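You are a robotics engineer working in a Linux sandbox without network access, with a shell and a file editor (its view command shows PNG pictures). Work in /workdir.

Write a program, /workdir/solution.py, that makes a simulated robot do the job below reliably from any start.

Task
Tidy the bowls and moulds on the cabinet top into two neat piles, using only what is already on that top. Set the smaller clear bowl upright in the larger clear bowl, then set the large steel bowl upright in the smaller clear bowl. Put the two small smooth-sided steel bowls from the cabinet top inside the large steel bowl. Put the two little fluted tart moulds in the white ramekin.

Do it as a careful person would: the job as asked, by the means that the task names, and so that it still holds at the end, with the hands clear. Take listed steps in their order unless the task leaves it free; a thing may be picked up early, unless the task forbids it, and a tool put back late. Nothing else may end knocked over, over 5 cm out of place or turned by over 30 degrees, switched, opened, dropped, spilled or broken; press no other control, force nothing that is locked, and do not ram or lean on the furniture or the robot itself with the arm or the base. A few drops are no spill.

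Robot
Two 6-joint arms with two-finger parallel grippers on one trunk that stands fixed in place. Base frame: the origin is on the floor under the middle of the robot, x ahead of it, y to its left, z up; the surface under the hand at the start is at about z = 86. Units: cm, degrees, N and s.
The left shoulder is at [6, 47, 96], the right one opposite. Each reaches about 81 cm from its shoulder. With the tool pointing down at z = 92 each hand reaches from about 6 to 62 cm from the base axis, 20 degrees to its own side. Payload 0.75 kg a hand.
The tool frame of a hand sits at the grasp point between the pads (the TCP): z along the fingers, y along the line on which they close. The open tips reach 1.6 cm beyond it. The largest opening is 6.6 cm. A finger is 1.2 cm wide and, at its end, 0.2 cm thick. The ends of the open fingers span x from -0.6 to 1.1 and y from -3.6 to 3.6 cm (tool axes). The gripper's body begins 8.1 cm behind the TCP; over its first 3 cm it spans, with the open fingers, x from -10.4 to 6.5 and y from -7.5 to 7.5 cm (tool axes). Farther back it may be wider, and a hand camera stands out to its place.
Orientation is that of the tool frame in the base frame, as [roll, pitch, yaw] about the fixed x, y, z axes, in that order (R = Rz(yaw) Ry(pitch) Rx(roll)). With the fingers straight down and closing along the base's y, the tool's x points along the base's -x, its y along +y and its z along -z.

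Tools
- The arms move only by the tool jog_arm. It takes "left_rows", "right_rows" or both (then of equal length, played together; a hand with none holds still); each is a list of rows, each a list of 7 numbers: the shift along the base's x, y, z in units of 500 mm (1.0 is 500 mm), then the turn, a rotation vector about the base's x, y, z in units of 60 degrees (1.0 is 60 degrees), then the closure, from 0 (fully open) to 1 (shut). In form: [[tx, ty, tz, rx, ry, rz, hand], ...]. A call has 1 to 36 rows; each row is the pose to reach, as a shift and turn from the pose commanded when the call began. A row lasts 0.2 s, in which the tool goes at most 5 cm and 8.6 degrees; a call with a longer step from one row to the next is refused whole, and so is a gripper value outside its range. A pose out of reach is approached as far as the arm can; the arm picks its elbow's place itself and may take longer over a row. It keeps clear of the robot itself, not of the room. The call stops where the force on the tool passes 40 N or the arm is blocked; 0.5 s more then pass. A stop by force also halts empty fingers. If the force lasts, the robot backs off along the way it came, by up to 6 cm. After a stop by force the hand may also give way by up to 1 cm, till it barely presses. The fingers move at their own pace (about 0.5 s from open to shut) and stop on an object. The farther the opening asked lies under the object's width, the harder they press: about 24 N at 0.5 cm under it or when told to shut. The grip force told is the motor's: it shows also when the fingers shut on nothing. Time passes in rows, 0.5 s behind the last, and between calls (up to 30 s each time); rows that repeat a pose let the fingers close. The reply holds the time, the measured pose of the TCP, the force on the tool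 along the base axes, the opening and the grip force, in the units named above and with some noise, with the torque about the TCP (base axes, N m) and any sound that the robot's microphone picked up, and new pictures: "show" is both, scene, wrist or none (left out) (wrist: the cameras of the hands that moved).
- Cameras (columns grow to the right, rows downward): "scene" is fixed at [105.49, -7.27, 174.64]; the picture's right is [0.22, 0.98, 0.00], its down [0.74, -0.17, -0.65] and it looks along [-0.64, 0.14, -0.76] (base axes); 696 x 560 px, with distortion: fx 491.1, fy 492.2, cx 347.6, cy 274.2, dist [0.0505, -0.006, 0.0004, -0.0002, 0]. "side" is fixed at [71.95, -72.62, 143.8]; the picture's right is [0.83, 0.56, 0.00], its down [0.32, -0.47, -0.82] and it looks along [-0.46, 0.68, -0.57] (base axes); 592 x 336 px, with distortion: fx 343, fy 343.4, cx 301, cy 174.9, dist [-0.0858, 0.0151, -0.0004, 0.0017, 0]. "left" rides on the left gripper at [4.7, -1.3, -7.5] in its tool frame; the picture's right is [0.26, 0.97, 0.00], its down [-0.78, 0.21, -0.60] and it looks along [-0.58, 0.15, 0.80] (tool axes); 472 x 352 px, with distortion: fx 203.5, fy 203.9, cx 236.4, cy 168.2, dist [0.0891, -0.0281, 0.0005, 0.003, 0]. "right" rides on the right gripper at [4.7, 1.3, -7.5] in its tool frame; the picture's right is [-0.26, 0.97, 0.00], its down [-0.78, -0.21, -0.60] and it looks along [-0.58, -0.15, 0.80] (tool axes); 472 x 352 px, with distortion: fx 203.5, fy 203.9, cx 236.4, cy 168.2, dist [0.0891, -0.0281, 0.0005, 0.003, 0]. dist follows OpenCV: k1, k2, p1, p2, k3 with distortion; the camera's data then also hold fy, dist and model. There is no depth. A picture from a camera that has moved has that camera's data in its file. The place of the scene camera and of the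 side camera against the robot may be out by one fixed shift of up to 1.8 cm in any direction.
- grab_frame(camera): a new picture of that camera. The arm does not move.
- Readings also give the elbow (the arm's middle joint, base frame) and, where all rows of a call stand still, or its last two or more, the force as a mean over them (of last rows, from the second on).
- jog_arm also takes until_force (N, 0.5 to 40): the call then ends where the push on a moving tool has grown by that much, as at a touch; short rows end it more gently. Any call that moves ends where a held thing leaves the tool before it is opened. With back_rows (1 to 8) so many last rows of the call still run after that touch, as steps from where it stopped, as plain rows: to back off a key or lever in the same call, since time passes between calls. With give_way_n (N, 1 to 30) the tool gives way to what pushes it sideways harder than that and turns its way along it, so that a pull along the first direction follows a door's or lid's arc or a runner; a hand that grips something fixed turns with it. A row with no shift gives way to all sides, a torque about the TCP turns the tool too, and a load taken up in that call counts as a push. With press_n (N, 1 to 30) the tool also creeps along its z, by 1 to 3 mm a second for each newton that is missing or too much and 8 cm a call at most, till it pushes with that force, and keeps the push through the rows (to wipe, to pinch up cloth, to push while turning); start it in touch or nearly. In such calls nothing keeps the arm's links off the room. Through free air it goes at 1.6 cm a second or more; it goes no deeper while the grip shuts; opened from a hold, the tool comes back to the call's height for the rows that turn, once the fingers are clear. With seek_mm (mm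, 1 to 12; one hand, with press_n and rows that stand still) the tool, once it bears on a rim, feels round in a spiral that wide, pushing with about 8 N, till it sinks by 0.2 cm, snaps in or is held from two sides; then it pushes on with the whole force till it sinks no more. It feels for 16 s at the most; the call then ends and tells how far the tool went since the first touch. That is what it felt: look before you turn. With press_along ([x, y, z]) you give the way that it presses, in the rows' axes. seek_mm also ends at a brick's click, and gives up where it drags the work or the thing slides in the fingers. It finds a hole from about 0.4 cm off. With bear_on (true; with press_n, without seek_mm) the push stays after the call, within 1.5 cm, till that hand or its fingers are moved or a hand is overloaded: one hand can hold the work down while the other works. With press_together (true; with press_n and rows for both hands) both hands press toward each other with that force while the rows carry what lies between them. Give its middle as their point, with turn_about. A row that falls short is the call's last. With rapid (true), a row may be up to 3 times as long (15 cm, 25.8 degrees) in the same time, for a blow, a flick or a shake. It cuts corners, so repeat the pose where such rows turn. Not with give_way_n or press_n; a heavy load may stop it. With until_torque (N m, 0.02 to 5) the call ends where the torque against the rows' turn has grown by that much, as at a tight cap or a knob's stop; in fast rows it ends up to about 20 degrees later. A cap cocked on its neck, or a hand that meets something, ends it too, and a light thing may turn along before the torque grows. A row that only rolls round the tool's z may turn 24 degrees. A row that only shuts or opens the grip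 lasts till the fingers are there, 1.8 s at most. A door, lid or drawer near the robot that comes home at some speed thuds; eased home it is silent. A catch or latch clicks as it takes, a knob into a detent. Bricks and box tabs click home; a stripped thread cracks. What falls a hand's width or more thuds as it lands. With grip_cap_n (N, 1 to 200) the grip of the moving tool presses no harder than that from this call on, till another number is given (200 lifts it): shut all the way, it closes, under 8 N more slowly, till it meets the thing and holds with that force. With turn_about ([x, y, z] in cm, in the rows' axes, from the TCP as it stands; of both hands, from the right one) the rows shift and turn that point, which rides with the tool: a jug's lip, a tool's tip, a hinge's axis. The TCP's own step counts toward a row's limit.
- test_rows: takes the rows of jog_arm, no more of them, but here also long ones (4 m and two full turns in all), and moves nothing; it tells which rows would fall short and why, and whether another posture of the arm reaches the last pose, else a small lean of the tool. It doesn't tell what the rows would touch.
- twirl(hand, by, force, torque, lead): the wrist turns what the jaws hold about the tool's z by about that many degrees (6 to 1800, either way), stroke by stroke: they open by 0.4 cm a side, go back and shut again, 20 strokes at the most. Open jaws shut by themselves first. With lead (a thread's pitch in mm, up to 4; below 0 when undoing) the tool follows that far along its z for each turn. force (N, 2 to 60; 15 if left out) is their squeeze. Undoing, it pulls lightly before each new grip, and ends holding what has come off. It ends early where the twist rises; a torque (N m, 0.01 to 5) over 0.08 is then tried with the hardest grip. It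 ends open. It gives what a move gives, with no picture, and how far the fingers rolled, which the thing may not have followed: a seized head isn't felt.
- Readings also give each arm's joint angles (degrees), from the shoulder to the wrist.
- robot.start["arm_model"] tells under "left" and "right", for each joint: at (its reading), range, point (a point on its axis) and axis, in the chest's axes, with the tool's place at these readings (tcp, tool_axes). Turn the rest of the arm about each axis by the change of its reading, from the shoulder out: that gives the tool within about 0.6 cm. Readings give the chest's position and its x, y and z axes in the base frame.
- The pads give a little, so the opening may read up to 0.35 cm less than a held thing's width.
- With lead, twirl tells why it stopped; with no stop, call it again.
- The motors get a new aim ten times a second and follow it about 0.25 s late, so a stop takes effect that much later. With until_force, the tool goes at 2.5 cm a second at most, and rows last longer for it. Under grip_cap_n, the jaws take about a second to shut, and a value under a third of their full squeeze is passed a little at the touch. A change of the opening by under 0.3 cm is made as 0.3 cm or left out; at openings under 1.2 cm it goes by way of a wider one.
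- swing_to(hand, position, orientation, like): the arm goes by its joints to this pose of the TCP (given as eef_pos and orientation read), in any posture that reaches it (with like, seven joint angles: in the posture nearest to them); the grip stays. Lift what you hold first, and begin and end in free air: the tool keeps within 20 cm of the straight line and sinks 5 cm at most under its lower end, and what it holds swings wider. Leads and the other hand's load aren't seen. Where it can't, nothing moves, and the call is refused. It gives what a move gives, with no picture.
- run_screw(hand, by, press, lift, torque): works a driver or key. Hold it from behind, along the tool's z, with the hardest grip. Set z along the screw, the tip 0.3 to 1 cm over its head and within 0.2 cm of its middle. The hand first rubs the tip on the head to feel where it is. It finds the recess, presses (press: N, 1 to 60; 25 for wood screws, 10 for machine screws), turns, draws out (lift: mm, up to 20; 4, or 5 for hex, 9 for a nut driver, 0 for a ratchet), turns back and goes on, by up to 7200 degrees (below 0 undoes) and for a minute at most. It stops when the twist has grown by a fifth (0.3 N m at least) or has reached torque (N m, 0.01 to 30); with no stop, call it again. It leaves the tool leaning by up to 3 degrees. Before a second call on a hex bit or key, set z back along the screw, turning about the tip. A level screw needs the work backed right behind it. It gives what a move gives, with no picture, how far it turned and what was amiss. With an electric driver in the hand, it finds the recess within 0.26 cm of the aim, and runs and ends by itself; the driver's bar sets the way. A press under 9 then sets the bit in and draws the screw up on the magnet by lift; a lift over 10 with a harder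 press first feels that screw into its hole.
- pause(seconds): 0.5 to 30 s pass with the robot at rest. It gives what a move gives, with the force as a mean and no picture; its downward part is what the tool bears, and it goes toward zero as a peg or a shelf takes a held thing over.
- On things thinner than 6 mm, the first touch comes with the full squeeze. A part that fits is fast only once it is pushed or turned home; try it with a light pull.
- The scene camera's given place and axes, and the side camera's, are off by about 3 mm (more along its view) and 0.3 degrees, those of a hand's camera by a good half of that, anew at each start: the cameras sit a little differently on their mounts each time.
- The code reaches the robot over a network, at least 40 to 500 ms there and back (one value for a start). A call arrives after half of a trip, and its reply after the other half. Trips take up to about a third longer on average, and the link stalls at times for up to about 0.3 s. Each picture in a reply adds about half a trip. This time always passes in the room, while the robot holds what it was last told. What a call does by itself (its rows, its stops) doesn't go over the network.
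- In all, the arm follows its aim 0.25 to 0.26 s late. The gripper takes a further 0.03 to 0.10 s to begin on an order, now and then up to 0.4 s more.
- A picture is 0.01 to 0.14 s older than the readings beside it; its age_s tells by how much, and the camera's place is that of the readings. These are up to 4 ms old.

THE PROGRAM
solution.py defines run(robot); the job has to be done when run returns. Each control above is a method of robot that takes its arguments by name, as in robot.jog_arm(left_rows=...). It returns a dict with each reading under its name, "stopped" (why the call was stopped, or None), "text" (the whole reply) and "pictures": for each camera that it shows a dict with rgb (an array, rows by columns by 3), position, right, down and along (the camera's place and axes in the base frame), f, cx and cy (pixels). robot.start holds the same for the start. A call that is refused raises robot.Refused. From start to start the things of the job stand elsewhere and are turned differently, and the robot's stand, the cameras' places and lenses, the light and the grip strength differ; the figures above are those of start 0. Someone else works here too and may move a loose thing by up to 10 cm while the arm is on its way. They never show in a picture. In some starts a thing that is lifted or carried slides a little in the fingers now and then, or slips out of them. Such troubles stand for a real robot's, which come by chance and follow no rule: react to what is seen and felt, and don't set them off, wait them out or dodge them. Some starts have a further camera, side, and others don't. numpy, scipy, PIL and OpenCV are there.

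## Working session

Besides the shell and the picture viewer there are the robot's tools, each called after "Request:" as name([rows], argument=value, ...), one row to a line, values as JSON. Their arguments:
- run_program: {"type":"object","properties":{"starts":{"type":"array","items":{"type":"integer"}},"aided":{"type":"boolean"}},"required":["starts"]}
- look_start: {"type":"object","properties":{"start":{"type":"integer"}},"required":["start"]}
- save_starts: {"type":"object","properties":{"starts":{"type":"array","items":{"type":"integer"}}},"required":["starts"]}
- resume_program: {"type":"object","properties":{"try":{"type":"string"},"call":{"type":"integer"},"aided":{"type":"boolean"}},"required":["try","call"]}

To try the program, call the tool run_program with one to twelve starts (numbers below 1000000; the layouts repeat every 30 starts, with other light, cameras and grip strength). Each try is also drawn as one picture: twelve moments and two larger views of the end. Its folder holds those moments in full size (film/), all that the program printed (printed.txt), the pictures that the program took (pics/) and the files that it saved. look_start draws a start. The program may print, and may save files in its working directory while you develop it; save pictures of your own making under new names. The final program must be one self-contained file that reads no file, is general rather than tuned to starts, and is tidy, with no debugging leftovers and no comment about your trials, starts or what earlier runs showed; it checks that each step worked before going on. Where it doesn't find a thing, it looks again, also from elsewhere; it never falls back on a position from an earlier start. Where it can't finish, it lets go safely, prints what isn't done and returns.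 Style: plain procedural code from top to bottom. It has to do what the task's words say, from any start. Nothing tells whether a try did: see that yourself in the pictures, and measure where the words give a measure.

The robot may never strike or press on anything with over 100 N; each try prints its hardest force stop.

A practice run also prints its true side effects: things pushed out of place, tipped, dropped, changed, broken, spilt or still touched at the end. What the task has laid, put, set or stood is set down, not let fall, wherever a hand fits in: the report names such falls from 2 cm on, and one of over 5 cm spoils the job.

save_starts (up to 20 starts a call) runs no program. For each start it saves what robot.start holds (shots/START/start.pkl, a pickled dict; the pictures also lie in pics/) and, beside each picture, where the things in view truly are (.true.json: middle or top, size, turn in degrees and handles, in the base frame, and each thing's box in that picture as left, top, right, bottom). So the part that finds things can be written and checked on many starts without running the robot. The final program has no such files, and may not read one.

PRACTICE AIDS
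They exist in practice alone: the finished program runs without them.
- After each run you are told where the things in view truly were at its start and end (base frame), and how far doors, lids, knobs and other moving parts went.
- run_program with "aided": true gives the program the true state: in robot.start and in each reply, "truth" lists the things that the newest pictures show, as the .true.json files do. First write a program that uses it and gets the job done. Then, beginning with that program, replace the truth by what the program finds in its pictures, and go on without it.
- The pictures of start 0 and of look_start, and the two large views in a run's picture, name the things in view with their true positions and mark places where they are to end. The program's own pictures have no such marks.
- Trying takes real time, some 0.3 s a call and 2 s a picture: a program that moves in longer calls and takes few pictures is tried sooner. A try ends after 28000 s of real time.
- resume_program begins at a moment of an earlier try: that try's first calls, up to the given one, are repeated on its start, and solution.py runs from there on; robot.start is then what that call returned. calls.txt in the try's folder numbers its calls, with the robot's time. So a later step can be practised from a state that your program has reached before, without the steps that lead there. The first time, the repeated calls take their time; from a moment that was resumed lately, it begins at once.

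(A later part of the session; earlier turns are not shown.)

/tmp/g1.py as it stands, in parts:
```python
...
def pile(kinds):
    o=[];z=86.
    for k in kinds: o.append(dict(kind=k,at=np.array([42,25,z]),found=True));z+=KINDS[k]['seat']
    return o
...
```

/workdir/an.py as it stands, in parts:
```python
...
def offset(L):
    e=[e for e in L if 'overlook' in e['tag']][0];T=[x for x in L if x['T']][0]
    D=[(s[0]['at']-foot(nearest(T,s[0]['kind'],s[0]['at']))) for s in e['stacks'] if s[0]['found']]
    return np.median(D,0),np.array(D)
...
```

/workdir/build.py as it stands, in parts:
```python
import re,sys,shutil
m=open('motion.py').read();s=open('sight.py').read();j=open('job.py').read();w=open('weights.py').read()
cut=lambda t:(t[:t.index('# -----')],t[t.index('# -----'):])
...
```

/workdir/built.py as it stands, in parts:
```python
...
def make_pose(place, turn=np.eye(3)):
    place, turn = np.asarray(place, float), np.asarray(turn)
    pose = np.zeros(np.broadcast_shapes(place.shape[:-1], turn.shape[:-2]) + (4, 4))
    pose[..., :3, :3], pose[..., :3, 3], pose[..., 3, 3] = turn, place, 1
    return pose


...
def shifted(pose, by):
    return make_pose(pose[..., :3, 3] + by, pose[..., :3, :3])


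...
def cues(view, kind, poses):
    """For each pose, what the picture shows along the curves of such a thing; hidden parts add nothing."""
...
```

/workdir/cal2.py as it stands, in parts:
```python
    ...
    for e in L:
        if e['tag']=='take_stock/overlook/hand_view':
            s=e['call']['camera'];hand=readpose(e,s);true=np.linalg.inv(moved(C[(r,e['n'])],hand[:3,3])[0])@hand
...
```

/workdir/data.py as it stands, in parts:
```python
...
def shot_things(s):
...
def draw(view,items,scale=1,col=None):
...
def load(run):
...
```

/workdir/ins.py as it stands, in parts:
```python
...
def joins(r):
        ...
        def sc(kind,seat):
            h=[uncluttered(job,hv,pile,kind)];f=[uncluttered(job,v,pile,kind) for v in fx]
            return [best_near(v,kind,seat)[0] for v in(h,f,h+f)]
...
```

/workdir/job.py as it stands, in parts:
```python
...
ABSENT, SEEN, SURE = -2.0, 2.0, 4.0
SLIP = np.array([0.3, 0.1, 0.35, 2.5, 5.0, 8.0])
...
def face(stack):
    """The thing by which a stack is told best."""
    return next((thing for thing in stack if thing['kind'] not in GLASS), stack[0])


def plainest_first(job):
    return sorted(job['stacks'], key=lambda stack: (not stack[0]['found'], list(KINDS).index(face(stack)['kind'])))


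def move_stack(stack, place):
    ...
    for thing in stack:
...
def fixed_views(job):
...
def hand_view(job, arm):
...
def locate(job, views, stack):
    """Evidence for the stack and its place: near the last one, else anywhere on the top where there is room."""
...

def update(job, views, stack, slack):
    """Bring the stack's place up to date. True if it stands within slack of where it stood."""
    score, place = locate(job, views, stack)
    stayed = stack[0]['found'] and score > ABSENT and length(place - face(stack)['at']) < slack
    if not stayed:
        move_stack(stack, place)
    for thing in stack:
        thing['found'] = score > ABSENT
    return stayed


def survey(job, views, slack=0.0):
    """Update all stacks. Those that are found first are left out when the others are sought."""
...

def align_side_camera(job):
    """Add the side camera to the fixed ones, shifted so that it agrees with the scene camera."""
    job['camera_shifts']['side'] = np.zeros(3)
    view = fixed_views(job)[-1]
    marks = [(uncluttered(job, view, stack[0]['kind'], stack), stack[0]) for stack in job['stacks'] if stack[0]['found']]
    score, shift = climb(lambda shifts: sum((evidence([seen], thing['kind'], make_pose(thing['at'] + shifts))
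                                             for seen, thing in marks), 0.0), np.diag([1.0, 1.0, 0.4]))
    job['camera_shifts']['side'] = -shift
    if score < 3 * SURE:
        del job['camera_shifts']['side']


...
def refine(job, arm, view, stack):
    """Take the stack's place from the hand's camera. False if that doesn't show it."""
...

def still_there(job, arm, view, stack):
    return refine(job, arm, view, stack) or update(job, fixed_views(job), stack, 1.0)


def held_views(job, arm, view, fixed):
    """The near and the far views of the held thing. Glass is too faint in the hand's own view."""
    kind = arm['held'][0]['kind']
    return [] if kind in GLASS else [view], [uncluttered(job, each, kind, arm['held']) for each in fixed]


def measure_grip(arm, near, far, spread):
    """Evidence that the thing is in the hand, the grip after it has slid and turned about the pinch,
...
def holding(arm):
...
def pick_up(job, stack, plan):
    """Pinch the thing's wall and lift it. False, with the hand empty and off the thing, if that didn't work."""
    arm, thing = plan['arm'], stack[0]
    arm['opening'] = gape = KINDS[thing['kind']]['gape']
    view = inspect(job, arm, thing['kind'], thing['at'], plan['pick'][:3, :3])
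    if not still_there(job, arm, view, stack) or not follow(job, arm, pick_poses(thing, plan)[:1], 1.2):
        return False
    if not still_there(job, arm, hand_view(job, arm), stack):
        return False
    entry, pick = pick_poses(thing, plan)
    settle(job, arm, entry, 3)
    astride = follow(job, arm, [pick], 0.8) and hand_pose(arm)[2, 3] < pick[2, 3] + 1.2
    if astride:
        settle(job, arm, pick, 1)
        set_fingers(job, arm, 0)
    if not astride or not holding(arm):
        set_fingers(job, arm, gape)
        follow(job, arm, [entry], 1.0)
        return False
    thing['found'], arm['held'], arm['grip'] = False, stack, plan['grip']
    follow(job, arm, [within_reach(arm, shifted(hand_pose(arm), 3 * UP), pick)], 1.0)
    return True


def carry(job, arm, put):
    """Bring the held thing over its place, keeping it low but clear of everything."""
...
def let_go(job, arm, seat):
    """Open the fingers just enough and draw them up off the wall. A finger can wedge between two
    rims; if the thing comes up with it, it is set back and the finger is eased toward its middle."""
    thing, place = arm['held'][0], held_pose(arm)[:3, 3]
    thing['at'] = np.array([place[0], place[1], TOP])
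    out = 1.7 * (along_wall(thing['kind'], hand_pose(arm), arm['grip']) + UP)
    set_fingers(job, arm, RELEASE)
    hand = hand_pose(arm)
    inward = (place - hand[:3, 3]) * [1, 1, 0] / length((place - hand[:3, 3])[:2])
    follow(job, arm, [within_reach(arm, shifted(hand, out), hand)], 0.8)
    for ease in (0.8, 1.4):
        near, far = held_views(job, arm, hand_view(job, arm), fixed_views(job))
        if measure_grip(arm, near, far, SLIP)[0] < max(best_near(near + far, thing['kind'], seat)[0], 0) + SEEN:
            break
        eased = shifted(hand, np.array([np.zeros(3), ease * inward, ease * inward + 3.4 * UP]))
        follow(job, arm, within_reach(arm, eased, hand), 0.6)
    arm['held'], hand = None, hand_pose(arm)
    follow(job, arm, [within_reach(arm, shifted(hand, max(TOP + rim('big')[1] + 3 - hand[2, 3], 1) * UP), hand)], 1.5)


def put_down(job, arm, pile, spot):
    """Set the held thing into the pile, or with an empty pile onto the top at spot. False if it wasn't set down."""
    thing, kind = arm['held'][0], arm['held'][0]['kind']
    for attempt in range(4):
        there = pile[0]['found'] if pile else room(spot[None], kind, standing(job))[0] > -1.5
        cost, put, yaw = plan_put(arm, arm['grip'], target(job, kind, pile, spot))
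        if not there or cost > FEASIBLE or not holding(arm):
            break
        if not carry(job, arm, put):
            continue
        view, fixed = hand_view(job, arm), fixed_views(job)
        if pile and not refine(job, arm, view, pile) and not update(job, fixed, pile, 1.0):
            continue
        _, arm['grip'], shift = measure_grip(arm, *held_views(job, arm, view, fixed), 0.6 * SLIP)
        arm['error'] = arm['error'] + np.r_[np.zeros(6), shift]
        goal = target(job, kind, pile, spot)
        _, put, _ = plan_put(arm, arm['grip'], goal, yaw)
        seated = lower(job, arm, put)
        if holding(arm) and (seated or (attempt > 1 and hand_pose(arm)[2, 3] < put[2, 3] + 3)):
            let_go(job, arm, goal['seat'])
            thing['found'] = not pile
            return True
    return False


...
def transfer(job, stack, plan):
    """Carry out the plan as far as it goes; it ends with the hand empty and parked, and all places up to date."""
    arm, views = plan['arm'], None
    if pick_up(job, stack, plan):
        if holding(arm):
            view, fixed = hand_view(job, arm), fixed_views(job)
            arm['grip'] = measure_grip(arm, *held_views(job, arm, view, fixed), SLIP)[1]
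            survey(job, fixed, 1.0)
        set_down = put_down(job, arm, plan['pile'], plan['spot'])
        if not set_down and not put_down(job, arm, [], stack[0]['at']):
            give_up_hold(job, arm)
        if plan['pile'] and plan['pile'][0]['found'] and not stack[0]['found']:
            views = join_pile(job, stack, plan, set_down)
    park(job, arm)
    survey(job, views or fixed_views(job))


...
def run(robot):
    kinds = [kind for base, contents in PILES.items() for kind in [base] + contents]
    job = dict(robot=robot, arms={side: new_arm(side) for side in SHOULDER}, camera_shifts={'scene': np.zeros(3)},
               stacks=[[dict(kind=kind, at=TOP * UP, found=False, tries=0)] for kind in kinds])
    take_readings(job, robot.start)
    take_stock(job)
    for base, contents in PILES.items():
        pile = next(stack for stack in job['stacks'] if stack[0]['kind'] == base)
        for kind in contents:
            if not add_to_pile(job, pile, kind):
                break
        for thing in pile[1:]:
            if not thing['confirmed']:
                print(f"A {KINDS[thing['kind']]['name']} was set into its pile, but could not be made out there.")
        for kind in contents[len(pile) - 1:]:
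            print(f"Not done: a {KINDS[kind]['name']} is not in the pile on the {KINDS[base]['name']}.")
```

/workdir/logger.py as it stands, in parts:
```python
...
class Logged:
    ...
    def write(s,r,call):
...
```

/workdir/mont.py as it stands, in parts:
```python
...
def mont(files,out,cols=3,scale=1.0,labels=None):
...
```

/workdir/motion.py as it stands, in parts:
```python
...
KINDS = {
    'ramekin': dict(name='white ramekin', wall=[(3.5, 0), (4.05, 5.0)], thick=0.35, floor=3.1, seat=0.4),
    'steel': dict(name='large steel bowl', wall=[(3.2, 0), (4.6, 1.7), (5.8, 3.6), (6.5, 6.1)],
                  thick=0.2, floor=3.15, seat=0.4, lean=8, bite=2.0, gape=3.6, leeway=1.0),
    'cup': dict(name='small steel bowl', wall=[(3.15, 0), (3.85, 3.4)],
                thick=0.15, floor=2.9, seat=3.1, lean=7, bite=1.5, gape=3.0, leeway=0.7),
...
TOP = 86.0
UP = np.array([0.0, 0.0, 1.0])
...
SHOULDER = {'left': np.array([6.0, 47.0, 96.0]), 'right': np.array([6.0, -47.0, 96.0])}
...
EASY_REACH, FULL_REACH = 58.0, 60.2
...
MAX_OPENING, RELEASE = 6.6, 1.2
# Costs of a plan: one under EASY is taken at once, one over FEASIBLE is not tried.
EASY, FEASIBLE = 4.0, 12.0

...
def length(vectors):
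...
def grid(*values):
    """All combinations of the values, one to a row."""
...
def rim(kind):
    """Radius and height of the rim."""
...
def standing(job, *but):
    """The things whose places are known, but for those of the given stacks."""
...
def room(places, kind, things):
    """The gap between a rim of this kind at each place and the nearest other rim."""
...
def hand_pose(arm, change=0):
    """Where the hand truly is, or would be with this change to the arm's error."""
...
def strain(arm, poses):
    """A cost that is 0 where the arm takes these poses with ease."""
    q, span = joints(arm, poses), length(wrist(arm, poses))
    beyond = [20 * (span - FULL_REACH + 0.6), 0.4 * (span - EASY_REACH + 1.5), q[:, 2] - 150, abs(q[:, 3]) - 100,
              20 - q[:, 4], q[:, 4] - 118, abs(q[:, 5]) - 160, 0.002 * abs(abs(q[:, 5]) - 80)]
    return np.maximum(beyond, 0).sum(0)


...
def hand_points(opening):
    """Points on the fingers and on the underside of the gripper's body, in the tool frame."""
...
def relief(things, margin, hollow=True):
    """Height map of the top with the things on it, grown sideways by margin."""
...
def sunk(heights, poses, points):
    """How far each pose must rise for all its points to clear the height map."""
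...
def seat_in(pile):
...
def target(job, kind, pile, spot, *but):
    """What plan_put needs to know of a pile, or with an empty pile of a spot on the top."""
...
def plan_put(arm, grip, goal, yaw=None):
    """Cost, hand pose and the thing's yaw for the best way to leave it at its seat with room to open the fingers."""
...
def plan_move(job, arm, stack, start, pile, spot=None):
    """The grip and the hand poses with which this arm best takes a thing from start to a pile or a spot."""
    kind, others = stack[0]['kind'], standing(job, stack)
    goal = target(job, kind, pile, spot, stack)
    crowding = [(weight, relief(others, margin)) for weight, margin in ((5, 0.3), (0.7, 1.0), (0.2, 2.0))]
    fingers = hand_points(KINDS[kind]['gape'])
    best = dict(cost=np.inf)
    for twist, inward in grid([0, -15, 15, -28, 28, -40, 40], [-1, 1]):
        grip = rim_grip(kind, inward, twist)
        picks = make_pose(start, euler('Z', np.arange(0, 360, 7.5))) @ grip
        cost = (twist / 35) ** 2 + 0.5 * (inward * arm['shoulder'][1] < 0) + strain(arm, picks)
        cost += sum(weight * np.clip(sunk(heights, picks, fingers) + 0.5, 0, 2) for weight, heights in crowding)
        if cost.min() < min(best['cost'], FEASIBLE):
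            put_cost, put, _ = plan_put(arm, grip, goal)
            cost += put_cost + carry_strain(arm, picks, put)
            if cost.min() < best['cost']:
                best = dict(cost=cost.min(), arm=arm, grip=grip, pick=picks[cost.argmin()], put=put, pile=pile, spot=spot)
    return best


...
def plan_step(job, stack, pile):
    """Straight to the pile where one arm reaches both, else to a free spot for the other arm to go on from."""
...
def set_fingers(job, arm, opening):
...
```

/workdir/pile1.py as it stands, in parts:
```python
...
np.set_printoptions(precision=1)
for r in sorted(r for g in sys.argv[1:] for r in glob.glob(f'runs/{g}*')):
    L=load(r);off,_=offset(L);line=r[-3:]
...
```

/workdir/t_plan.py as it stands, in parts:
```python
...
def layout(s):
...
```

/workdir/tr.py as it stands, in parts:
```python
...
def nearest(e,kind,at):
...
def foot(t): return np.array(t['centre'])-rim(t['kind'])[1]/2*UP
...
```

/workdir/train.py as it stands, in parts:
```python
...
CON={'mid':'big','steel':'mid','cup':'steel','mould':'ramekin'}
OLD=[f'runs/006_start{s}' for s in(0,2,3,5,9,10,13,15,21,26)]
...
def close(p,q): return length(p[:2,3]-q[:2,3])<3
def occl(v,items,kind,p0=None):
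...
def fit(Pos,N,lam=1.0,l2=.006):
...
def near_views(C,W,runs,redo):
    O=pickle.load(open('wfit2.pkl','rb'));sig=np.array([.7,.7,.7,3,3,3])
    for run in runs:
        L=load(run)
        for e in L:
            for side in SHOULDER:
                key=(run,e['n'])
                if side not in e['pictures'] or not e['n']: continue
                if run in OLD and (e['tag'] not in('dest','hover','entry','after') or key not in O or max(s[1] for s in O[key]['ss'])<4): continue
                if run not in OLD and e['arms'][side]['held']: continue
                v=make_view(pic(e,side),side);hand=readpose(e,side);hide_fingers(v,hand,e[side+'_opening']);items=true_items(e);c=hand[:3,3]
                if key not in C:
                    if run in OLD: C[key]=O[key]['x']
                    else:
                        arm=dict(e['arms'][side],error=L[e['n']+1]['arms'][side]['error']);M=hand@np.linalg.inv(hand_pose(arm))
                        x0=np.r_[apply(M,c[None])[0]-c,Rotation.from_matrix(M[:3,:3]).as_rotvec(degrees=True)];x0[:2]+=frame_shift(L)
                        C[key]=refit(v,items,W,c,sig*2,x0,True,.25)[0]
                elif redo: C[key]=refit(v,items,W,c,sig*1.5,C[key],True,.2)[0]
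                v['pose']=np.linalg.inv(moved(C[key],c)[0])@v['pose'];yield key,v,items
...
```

View /workdir/v/a.png

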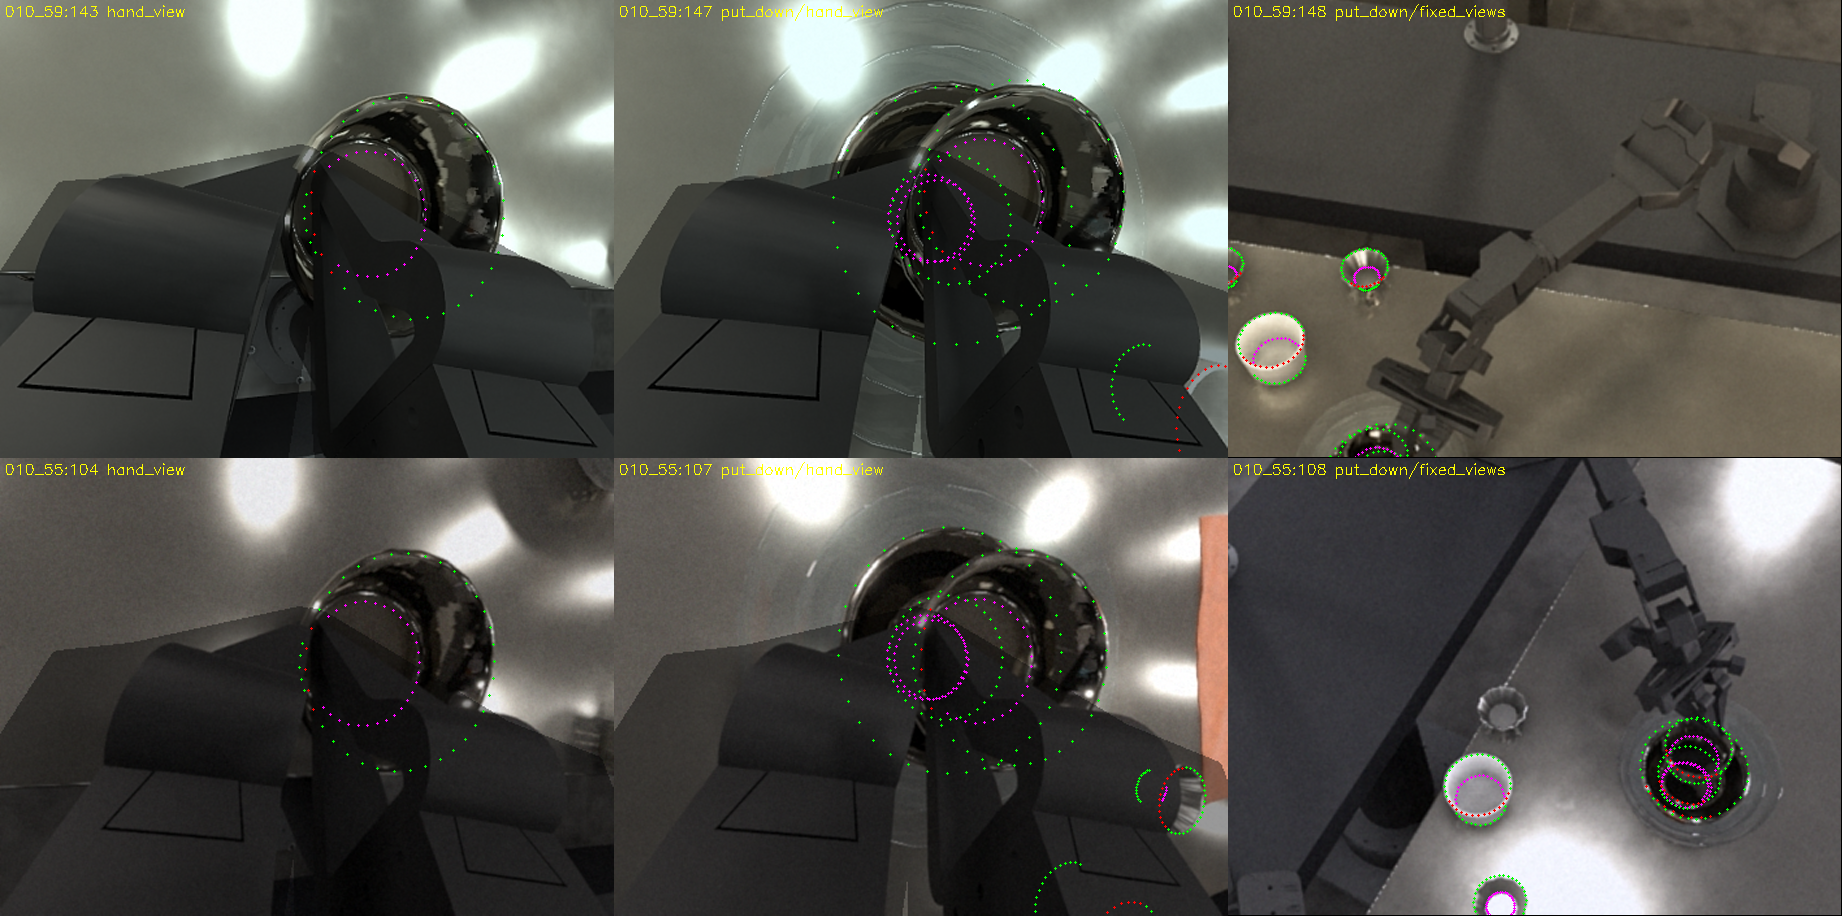

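```bash
cd /workdir; export OMP_NUM_THREADS=1 OPENBLAS_NUM_THREADS=1; python3 - <<'E'
j=open('job.py').read();m=open('motion.py').read()
def rep(s,a,b):
    assert s.count(a)==1,(s.count(a),a);return s.replace(a,b)
a=j.index('def update(');b=j.index('def align_side_camera')
j=j[:a]+'''def survey(job, views):
    """Find all stacks anew. Those that are found first are left out when the others are sought."""
    for stack in plainest_first(job):
        score, place = locate(job, views, stack)
        move_stack(stack, place)
        for thing in stack:
            thing['found'] = score > ABSENT


def track(job, views, stack):
    """With an arm in the way: follow the stack if it shows elsewhere. Gives the evidence for its place."""
    score, place = locate(job, views, stack)
    if score > SEEN and length(place - face(stack)['at']) > 1.0:
        move_stack(stack, place)
    return score


'''+j[b:]
j=rep(j,'''def still_there(job, arm, view, stack):
    return refine(job, arm, view, stack) or update(job, fixed_views(job), stack, 1.0)
''','''def still_there(job, arm, view, stack):
    """Whether the stack is about where it stood. One that was missed here before and then
    turned up here once the arm was out of the way is only hard to see."""
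    if refine(job, arm, view, stack):
        return True
    thing, stood = face(stack), face(stack)['at']
    seen = track(job, fixed_views(job), stack) > ABSENT or length(thing['missed_at'] - stood) < 1.0
    if not seen:
        thing['missed_at'] = stood
    return seen and length(thing['at'] - stood) < 1.0
''')
j=rep(j,'''    set_fingers(job, arm, RELEASE)
    hand = hand_pose(arm)
''','''    heights = relief(standing(job), 0.7)
    roomy = [gap for gap in RELEASE + np.arange(0, 1.3, 0.3) if sunk(heights, hand_pose(arm), hand_points(gap)) < 0]
    set_fingers(job, arm, max(roomy, default=RELEASE))
    hand = hand_pose(arm)
''')
j=rep(j,'"""Open the fingers just enough and draw them up off the wall. A finger can wedge between two\n    rims; if the thing comes up with it, it is set back and the finger is eased toward its middle."""','"""Open the fingers as far as there is room and draw them up off the wall. A finger can wedge between\n    two rims; if the thing comes up with it, it is set back and the finger is eased toward its middle."""')
j=rep(j,'''        there = pile[0]['found'] if pile else room(spot[None], kind, standing(job))[0] > -1.5
        cost, put, yaw = plan_put(arm, arm['grip'], target(job, kind, pile, spot))
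        if not there or cost > FEASIBLE or not holding(arm):
            break
        if not carry(job, arm, put):
            continue
        view, fixed = hand_view(job, arm), fixed_views(job)
        if pile and not refine(job, arm, view, pile) and not update(job, fixed, pile, 1.0):
            continue
        _, arm['grip'], shift = measure_grip(arm, *held_views(job, arm, view, fixed), 0.6 * SLIP)
''','''        free = pile or room(spot[None], kind, standing(job))[0] > -1.5
        cost, put, yaw = plan_put(arm, arm['grip'], target(job, kind, pile, spot))
        if not free or cost > FEASIBLE or not holding(arm):
            break
        if not carry(job, arm, put):
            continue
        view = hand_view(job, arm)
        if pile and not still_there(job, arm, view, pile):
            break
        _, arm['grip'], shift = measure_grip(arm, *held_views(job, arm, view, fixed_views(job)), 0.6 * SLIP)
''')
j=rep(j,"            survey(job, fixed, 1.0)\n","            for other in plainest_first(job):\n                if other[0]['found']:\n                    track(job, fixed, other)\n")
j=rep(j,"if plan['pile'] and plan['pile'][0]['found'] and not stack[0]['found']:","if plan['pile'] and not stack[0]['found']:")
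j=rep(j,"dict(kind=kind, at=TOP * UP, found=False, tries=0)","dict(kind=kind, at=TOP * UP, found=False, missed_at=np.inf, tries=0)")
m=rep(m,'''    beyond = [20 * (span - FULL_REACH + 0.6), 0.4 * (span - EASY_REACH + 1.5), q[:, 2] - 150, abs(q[:, 3]) - 100,
              20 - q[:, 4], q[:, 4] - 118, abs(q[:, 5]) - 160, 0.002 * abs(abs(q[:, 5]) - 80)]
''','''    beyond = [20 * (span - FULL_REACH + 0.6), 2 * (span - EASY_REACH), 0.4 * (span - EASY_REACH + 1.5),
              q[:, 2] - 150, abs(q[:, 3]) - 100, 20 - q[:, 4], q[:, 4] - 118, abs(q[:, 5]) - 160,
              0.002 * abs(abs(q[:, 5]) - 80)]
''')
open('job.py','w').write(j);open('motion.py','w').write(m)
E
cat t_plan.py
```

```text
from data import *
def layout(s):
    T=shot_things(s)
    job=dict(arms={side:new_arm(side) for side in SHOULDER},stacks=[[dict(t,found=True,tries=0)] for t in T])
    rims=[t['at']+ring(rim(t['kind'])[0],0,16) for t in standing(job)]
    job['known_top']=cv2.convexHull(np.vstack(rims+[[[50,0,TOP]]])[:,:2].astype(np.float32))
    return job
def sim(s):
    job=layout(s);o=[];t0=time.time()
    for base,contents in PILES.items():
        pile=next(x for x in job['stacks'] if x[0]['kind']==base)
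        for kind in contents:
            for _ in range(3):
                loose=sorted([x for x in job['stacks'] if x[0]['kind']==kind],key=lambda x:length(x[0]['at']-pile[0]['at']))
                st=loose[0];p=plan_step(job,st,pile)
                if not p: o.append(kind+' FAIL');break
                tw=np.degrees(np.arcsin(p['grip'][2,0]))
                o.append(f"{kind[:2]}{p['arm']['side'][0].upper()}{'' if p['pile'] else '*'}{p['cost']:.1f}/{tw:.0f}")
                if p['pile']:
                    st[0]['at']=seat_in(pile);pile.append(st[0]);job['stacks']=[x for x in job['stacks'] if x is not st];break
                st[0]['at']=p['spot']
    print(s,' '.join(o),f'{time.time()-t0:.0f}s',flush=True)
if __name__=='__main__':
    for s in eval(sys.argv[1]): sim(s)
```

```bash
cd /workdir; export OMP_NUM_THREADS=1 OPENBLAS_NUM_THREADS=1; cat > miss.py <<'E'
from an import *
from collections import Counter
N=Counter()
for r in sorted(r for g in sys.argv[1:] for r in glob.glob(f'runs/{g}*')):
    L=load(r);off,_=offset(L);o=[];pend=None
    for i,e in enumerate(L):
        if e['tag'].endswith('hand_view'): tag=e['tag'].replace('/hand_view','')
        for n in e['notes']:
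            if n['f']=='sight' and n['by']=='refine' and 'join' not in tag:
                th=face(n['before'][3]);N[tag,th['kind']]+=1
                if n['r'] is None: pend=(tag,th);N[tag,th['kind'],'miss']+=1
            elif n['f']=='locate' and pend:
                t=nearest(L[i-1],pend[1]['kind'],pend[1]['at']);d=length((foot(t)+off-pend[1]['at'])[:2])
                o.append(f"{pend[0][-4:]}:{pend[1]['kind']} f{n['r'][0]:.0f}"+(f' MOVED{d:.0f}' if d>1.5 else ''));pend=None
    print(r[-3:],'; '.join(o))
print([(k,N[k+('miss',)],N[k]) for k in list(N) if len(k)==2])
E
python3 miss.py 010; (python3 t_plan.py 'range(0,30,2)' > /tmp/a & python3 t_plan.py 'range(1,30,2)' >/tmp/b; wait); cat /tmp/a /tmp/b | sort -n | cut -c1-150
```

```text
t41 k_up:mid f-5 MOVED9; down:big f9; down:big f15; down:steel f14
t42 down:big f13
t44 pect:mid f17; down:big f10; down:big f15; pect:cup f10; down:steel f19
t46 down:big f10; down:big f16
t48 down:big f14; down:big f17
t49 k_up:mid f6 MOVED5; k_up:mid f1; down:big f4; down:big f8; down:steel f1
t53 down:big f14; down:steel f24
t54 down:big f16; down:big f14
t55 pect:mid f3; k_up:mid f7; down:big f6; down:big f6; down:steel f10
t57 down:big f-4; k_up:mid f7; down:big f0; down:big f6; down:steel f17
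t59 down:big f12; down:big f16; down:steel f22
t61 down:big f7; down:big f8; down:steel f14; down:steel f15
[(('pick_up/inspect', 'mid'), 2, 15), (('pick_up', 'mid'), 5, 15), (('put_down', 'big'), 23, 25), (('pick_up/inspect', 'steel'), 0, 13), (('pick_up', 'steel'), 0, 13), (('pick_up/inspect', 'cup'), 1, 24), (('pick_up', 'cup'), 0, 24), (('put_down', 'steel'), 9, 26), (('pick_up/inspect', 'mould'), 0, 26), (('pick_up', 'mould'), 0, 26), (('put_down', 'ramekin'), 0, 24)]
0 miL2.7/39 stR0.5/0 cuR1.9/28 cuL2.3/40 moR1.8/0 moR1.1/0 2s
1 miL3.6/39 stR1.7/-28 cuR2.3/-28 cuL3.8/40 moR1.9/0 moR1.1/0 2s
2 miL2.4/27 stR*3.2/0 stL2.2/-40 cuL2.9/28 cuL1.5/40 moR1.7/0 moL1.2/0 3s
3 miL2.7/-39 stR1.2/15 cuR2.1/28 cuL2.0/40 moR1.9/0 moR1.1/0 2s
4 miL*7.7/0 miR6.7/39 stR2.9/40 cuR5.8/28 cuL*3.7/0 cuR2.7/40 moR1.9/0 moR1.1/0 6s
5 miL4.0/-39 stR1.9/28 cuR2.6/28 cuR1.5/40 moR1.7/0 moR1.0/0 2s
6 miL1.2/15 stR2.0/-28 cuL1.6/-28 cuL0.7/-28 moR1.9/0 moR1.0/0 2s
7 miL1.8/27 stR1.3/-28 cuR1.7/-28 cuL1.4/40 moR1.7/0 moR1.2/0 2s
8 miL1.6/-27 stR3.1/40 cuL2.0/28 cuL1.0/28 moR1.7/0 moR0.9/0 2s
9 miL2.7/39 stR0.5/0 cuR1.2/-15 cuL2.3/40 moR1.7/0 moR1.2/0 2s
10 miL1.9/27 stR2.8/40 cuL2.5/28 cuL1.4/-40 moR1.7/0 moR1.0/0 2s
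11 miL1.8/27 stR1.3/-28 cuR1.7/-28 cuL1.4/40 moR1.9/0 moR1.1/0 2s
12 miL1.3/15 stR2.0/-28 cuL1.6/-28 cuL0.7/-28 moR1.7/0 moR1.0/0 2s
13 miL2.3/-27 stR2.3/-40 cuL2.8/28 cuL1.5/40 moR1.7/0 moR1.0/0 2s
14 miL1.8/27 stR1.3/-28 cuR1.7/-28 cuL1.4/40 moR1.7/0 moR1.2/0 2s
15 miL2.9/39 stR2.0/-28 cuR2.8/28 cuL2.2/40 moR1.7/0 moR1.0/0 2s
16 miL2.3/-27 stR2.7/40 cuL2.8/28 cuL1.4/40 moR1.7/0 moL1.1/0 2s
17 miL2.5/-39 stR1.3/-28 cuR1.7/-28 cuR1.5/40 moR1.9/0 moR1.2/0 2s
18 miL1.3/15 stR2.0/-28 cuL1.6/-28 cuL0.7/-28 moR1.7/0 moR1.0/0 2s
19 miL1.8/27 stR1.3/-28 cuR1.7/-28 cuL1.4/40 moR1.9/0 moR1.1/0 2s
20 miL2.5/-39 stR*3.2/-40 stL2.2/-40 cuL3.2/28 cuL1.7/40 moL2.3/14 moR1.1/0 3s
21 miL*4.0/0 miR3.0/-39 stR2.2/-40 cuR3.2/28 cuL*2.6/0 cuR1.6/40 moR1.8/0 moR1.1/0 3s
22 miL2.4/-27 stR3.7/40 cuL3.0/28 cuL1.5/40 moR1.9/0 moR1.1/0 2s
23 miL1.3/15 stR2.0/-28 cuL1.6/-28 cuL0.7/-28 moR1.7/0 moR1.0/0 2s
24 miL1.8/27 stR1.3/-28 cuR1.7/-28 cuL1.4/40 moR1.7/0 moR1.2/0 2s
25 miL2.6/-39 stR1.9/-28 cuR2.7/28 cuL2.0/40 moR1.8/0 moR1.1/0 2s
26 miL1.8/27 stR1.4/15 cuL2.4/28 cuL1.4/40 moR1.9/0 moR1.1/0 2s
27 miL2.3/27 stR1.4/-28 cuL3.0/28 cuL1.6/40 moR1.7/0 moR1.2/0 2s
28 miL1.4/-15 stR3.9/40 cuL1.6/-28 cuL0.7/-28 moR1.7/0 moR1.2/0 2s
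29 miL2.5/-39 stR*3.3/0 stL2.3/-40 cuL3.3/28 cuL1.7/40 moR1.7/0 moR1.0/0 3s
```

```bash
cd /workdir; export OMP_NUM_THREADS=1 OPENBLAS_NUM_THREADS=1; python3 - <<'E'
j=open('job.py').read();m=open('motion.py').read()
def rep(s,a,b):
    assert s.count(a)==1,(s.count(a),a);return s.replace(a,b)
j=rep(j,"def still_there(job, arm, view, stack):","def still_there(job, arm, view, stack, least):")
j=rep(j,"stack) > ABSENT or length(thing['missed_at']","stack) > least or length(thing['missed_at']")
j=rep(j,"still_there(job, arm, view, stack) or","still_there(job, arm, view, stack, SEEN) or")
j=rep(j,"hand_view(job, arm), stack):","hand_view(job, arm), stack, SEEN):")
j=rep(j,"still_there(job, arm, view, pile):","still_there(job, arm, view, pile, ABSENT):")
m=rep(m,"EASY, FEASIBLE = 4.0, 12.0","EASY, FEASIBLE = 4.0, 16.0")
open('job.py','w').write(j);open('motion.py','w').write(m)
E
cat > t_plan2.py <<'E'
from t_plan import *
rng=np.random.default_rng(int(sys.argv[1]));n=0
for s in range(int(sys.argv[1]),30,2):
  for kind in('mid','steel','mid','steel','cup','mould'):
    job=layout(s);st=[x for x in job['stacks'] if x[0]['kind']==kind][0];pile=[x for x in job['stacks'] if x[0]['kind']==('ramekin' if kind=='mould' else 'big')][0]
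    for k in ['mid','steel'][:{'mid':0,'steel':1,'cup':2,'mould':0}[kind]]:
        x=[x for x in job['stacks'] if x[0]['kind']==k][0];x[0]['at']=seat_in(pile);pile.append(x[0]);job['stacks']=[y for y in job['stacks'] if y is not x]
    for _ in range(50):
        a=rng.uniform(0,7);p=st[0]['at']+rng.uniform(7,10)*np.array([np.cos(a),np.sin(a),0])
        if room(p[None],kind,standing(job,st))[0]>.3 and p[0]>29+rim(kind)[0]*.6: break
    st[0]['at']=p;pl=plan_step(job,st,pile);n+=1
    if not pl or pl['cost']>6: print(s,kind,p[:2].round(0),'d%.0f'%min(length((p-x)[:2]) for x in SHOULDER.values()),'gap%.1f'%room(p[None],kind,standing(job,st))[0],pl and ('%.1f'%pl['cost'],pl['spot']))
print(n)
E
(python3 t_plan2.py 0 > /tmp/a & python3 t_plan2.py 1 >/tmp/b; wait); cat /tmp/a /tmp/b; python3 - <<'E'
from data import *
for k in KINDS:
    print(k,np.sort([min(length((t['at']-x)[:2]) for x in SHOULDER.values()) for s in range(30) for t in shot_things(s) if t['kind']==k])[-6:].round(0))
E
```

```text
4 mid [71. 18.] d71 gap7.2 ('7.7', array([55., 10., 86.]))
4 mid [60. 29.] d57 gap3.4 ('7.7', array([55., 10., 86.]))
4 cup [40. 12.] d49 gap7.0 ('6.5', None)
8 steel [ 76. -16.] d76 gap11.1 None
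8 steel [71. -9.] d76 gap2.4 None
10 steel [ 73. -16.] d74 gap7.7 ('9.1', None)
28 steel [ 72. -14.] d74 gap9.5 ('6.5', array([ 44., -12.,  86.]))
90
1 mid [77. 14.] d78 gap7.6 None
90
ramekin [51. 51. 51. 52. 52. 59.]
steel [64. 64. 65. 65. 65. 67.]
cup [52. 54. 54. 56. 56. 57.]
mould [55. 55. 55. 56. 56. 57.]
big [69. 69. 70. 70. 70. 72.]
mid [64. 65. 66. 67. 70. 71.]
```

```bash
cd /workdir; export OMP_NUM_THREADS=1 OPENBLAS_NUM_THREADS=1; python3 - <<'E'
m=open('motion.py').read()
def rep(s,a,b):
    assert s.count(a)==1,(s.count(a),a);return s.replace(a,b)
m=rep(m,"grid([0, -15, 15, -28, 28, -40, 40], [-1, 1])","grid([0, -15, 15, -28, 28, -40, 40, -52, 52], [-1, 1])")
m=rep(m,"""        cost = (twist / 35) ** 2 + 0.5 * (inward * arm['shoulder'][1] < 0) + strain(arm, picks)
""","""        cost = (twist / 35) ** 2 + max(abs(twist) - 40, 0) / 2 + 0.5 * (inward * arm['shoulder'][1] < 0)
        cost += strain(arm, picks)
""")
open('motion.py','w').write(m)
t=open('train.py').read()
t=t.replace("if run not in OLD and e['arms'][side]['held']: continue","if run not in OLD and e['arms'][side]['held']: continue")
open('train.py','w').write(t)
E
sed -i "s/uncluttered(job,hv,pile,kind)/uncluttered(job,hv,kind,pile)/; s/uncluttered(job,v,pile,kind)/uncluttered(job,v,kind,pile)/" ins.py
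cp w_fixed.pkl keep/w_fixed2.pkl; cp w_hand.pkl keep/w_hand2.pkl; cp weights.py keep/weights2.py
(python3 train.py fixed 007_start3 009 010 > /tmp/a 2>&1 & python3 train.py hand 007_start3 009 010 >/tmp/b 2>&1; wait); cat /tmp/a /tmp/b; cat mkw.py
```

```text
ramekin 520 pos [ 1.3  4.4  6.1 10.7] neg [ 1.9  1.6  0.9 -0.8] err [0.19, 0.38, 0.57]
steel 486 pos [ 1.6  4.   6.4 12.4] neg [ 4.2  2.4  0.7 -0.5] err [0.19, 0.37, 0.48]
cup 508 pos [-9.7  0.4  4.9  9.1] neg [ 5.1  3.4  1.4 -0.2] err [0.19, 0.36, 0.69]
mould 802 pos [-7.2  0.6  3.7  8. ] neg [5.8 5.3 3.  1.1] err [0.12, 0.27, 0.75]
big 174 pos [-5.2 -2.8  3.  10.9] neg [ 3.   2.4  1.1 -0.4] err [0.11, 0.24, 0.39]
mid 169 pos [-4.7 -0.7  2.7 10.3] neg [ 4.6  3.5  1.9 -0.4] err [0.11, 0.33, 0.71]
ramekin 205 pos [-7.9 -1.4  1.8  7.4] neg [ 2.   1.2  0.7 -0.2] err [0.13, 0.39, 0.91]
steel 269 pos [-9.2 -5.2  1.2  9.2] neg [2.4 1.8 1.1 0.4] err [0.0, 0.37, 0.83]
cup 387 pos [-8.3 -2.4  2.   5.8] neg [9.5 9.1 7.1 4.6] err [0.06, 0.46, 1.52]
mould 390 pos [-8.2 -3.8  0.2  5.8] neg [9.5 7.6 6.1 3.4] err [0.0, 0.36, 1.86]
big 74 pos [-11.5  -8.8  -3.3   1.9] neg [3.1 1.8 1.4 0.4] err [0.08, 0.56, 1.24]
mid 157 pos [-9.9 -5.5 -2.1  3.2] neg [4.4 3.6 2.7 1.3] err [0.0, 0.55, 1.43]
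import pickle,numpy as np
s='''# What each cue counts toward the log odds of a thing. For its outline, near rim, inner wall and inner
# floor in turn: being in sight, an edge along it, texture, light. Then, across the outline: the step in
# tint, the step in light and its size, and the texture outside.
WEIGHTS = {
'''
for m in('fixed','hand'):
    W=pickle.load(open(f'w_{m}.pkl','rb'))[0];s+=f"    '{m}': {{\n"
    for k,w in W.items(): s+=f"        '{k}': [{', '.join(str(int(x)) for x in np.round(w))}],\n"
    s+='    },\n'
open('weights.py','w').write(s+'}\n');print(s)
```

```bash
cd /workdir; export OMP_NUM_THREADS=1 OPENBLAS_NUM_THREADS=1; python3 mkw.py >/dev/null; cat > train3.py <<'E'
from train import *
W,_,_,C=pickle.load(open('w_hand.pkl','rb'));rng=np.random.default_rng(0)
runs=OLD+sorted(r for g in sys.argv[1:] for r in glob.glob(f'runs/{g}*'))
D={'cup':[],'mould':[]}
for key,v,items in near_views(C,W,runs,False):
    for k in D:
        base=[p for kk,p,_ in items if kk==CON[k]]
        if not base or (k=='cup' and base[0][2,3]<86.3): continue
        b=base[0];ray=v['pose'][:3,3]-b[:3,3];dist=length(ray);ray/=dist
        if dist>33 or ray[2]<.55: continue
        ins=sorted([(p,t) for kk,p,t in items if kk==k and close(p,b)],key=lambda x:x[0][2,3]);vm=occl(v,items,k,b)
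        if cues(vm,CON[k],b[None])[0,0]<.6: continue
        top=ins[-1][0] if ins else b;d=rng.normal(size=(70,3))*rng.choice([.15,.35,.7],(70,1))*[1,1,.5];d[0]=0
        near=rng.normal(size=(400,3))*[.63,.63,0];pen=.5*length(near)**2/.4
        e=dict(run=key[0],n=len(ins),pen=pen)
        if ins:
            seat=b[:3,3]+(KINDS[CON[k]]['seat']+(len(ins)-1)*KINDS[k]['seat'])*UP
            e.update(pos=(cues(vm,k,shifted(top,d)),d),tilt=ins[-1][1],test=cues(vm,k,make_pose(seat+near)),err=length((seat+near-top[:3,3])[:,:2]))
        if len(ins)<2: e['neg']=cues(vm,k,shifted(top,near+KINDS[k if ins else CON[k]]['seat']*UP))
        D[k].append(e)
OUT={}
for k,E in D.items():
    def train(S):
        w=W[k];Neg=[]
        for it in range(4):
            Neg+=[e['neg'][np.argsort(e['pen']-e['neg']@w)[:2]] for e in S if 'neg' in e]
            w=fit([e['pos'] for e in S if 'pos' in e and e['tilt']<13],np.vstack(Neg[len(Neg)//3:]),lam=.5)
        return w
    rs=sorted({e['run'] for e in E})
    for f in range(3):
        w=train([e for e in E if rs.index(e['run'])%3!=f])
        for e in E:
            if rs.index(e['run'])%3==f: e['w']=w
    for name in('old','cv'):
        ww=lambda e:W[k] if name=='old' else e['w'];P=lambda x:np.percentile(x,[0,5,25,50,75,95,100]).round(1)
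        for n in(0,1,2):
            S=[e for e in E if e['n']==n];o=f'{k} {name} n={n} ({len(S)})'
            if n: o+=f" pos{P([(e['test']@ww(e)-e['pen']).max() for e in S])} err{P([e['err'][(e['test']@ww(e)-e['pen']).argmax()] for e in S])[3:]}"
            if n<2: o+=f" next{P([(e['neg']@ww(e)-e['pen']).max() for e in S])}"
            print(o.replace('  ',' ').replace('  ',' '))
    OUT[k]=train(E)
pickle.dump((OUT,),open('w_nested.pkl','wb'))
E
python3 train3.py 007_start3 009 010
```

```text
cup old n=0 (28) next[-19.5 -18.9 -16.5 -14.1 -11.7 -7.4 -6.4]
cup old n=1 (3) pos[0.3 0.8 2.8 5.3 5.7 6. 6.1] err[0.3 0.3 0.4 0.4] next[-2.9 -2.1 1.2 5.3 5.9 6.3 6.4]
cup old n=2 (22) pos[-6. -3.8 -0.6 1.8 6. 9.8 12.9] err[0.4 0.5 1. 1.4]
cup cv n=0 (28) next[-12. -11.5 -9.1 -7.4 -5.6 -3.1 -2.3]
cup cv n=1 (3) pos[5.1 5.3 5.9 6.7 6.8 6.9 6.9] err[0.4 0.7 0.9 0.9] next[5.4 5.5 6. 6.6 7.6 8.4 8.5]
cup cv n=2 (22) pos[-3.2 1.1 4. 5.9 7.7 8.7 9.6] err[0.3 0.4 0.9 1.4]
mould old n=0 (24) next[-15.2 -14.7 -10.8 -8.6 -7.5 -4.5 -3.9]
mould old n=1 (50) pos[-3.2 -0.2 5.7 7.3 9.3 10.6 11.3] err[0.1 0.1 0.4 1.1] next[-8.1 -3.7 1.6 3.2 5.1 7.3 9.3]
mould old n=2 (31) pos[-1.2 2.1 4.5 6.8 8.4 10.4 12.7] err[0.2 0.3 0.6 0.7]
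mould cv n=0 (24) next[-10.7 -10.3 -8.7 -7.3 -5.9 -4. -3.7]
mould cv n=1 (50) pos[ 2.1 2.7 3.9 5.7 8.1 9.7 10.7] err[0.1 0.2 0.3 0.6] next[-6.6 -5.7 -3.2 -2.2 -1. 1.4 2.6]
mould cv n=2 (31) pos[ 3.8 4.4 5.9 8.3 10.2 12.1 15. ] err[0.3 0.4 0.6 0.6]
```

```bash
cd /workdir; export OMP_NUM_THREADS=1 OPENBLAS_NUM_THREADS=1; cat > jv.py <<'E'
from ins import *
o=[];ims=[];labs=[]
for r in sorted(glob.glob('runs/010*')):
    for job,pile,kind,hv,fx in joins(r):
        if kind=='cup' and len(pile)==3:
            ray=hv['pose'][:3,3]-seat_in(pile);o.append('%.0f/%.2f'%(length(ray),ray[2]/length(ray)))
            ims.append(draw(hv,[('steel',make_pose(pile[2]['at'])),('cup',make_pose(seat_in(pile)))],1));labs.append(r[-2:])
print(o);mont(ims[:8],'v/a.png',4,1,labs)
E
python3 jv.py
```

```text
['21/0.79', '20/0.77', '20/0.79', '21/0.94', '21/0.77', '20/0.80', '21/0.96', '21/0.79', '22/0.94', '22/0.94', '21/0.94', '20/0.76']
```

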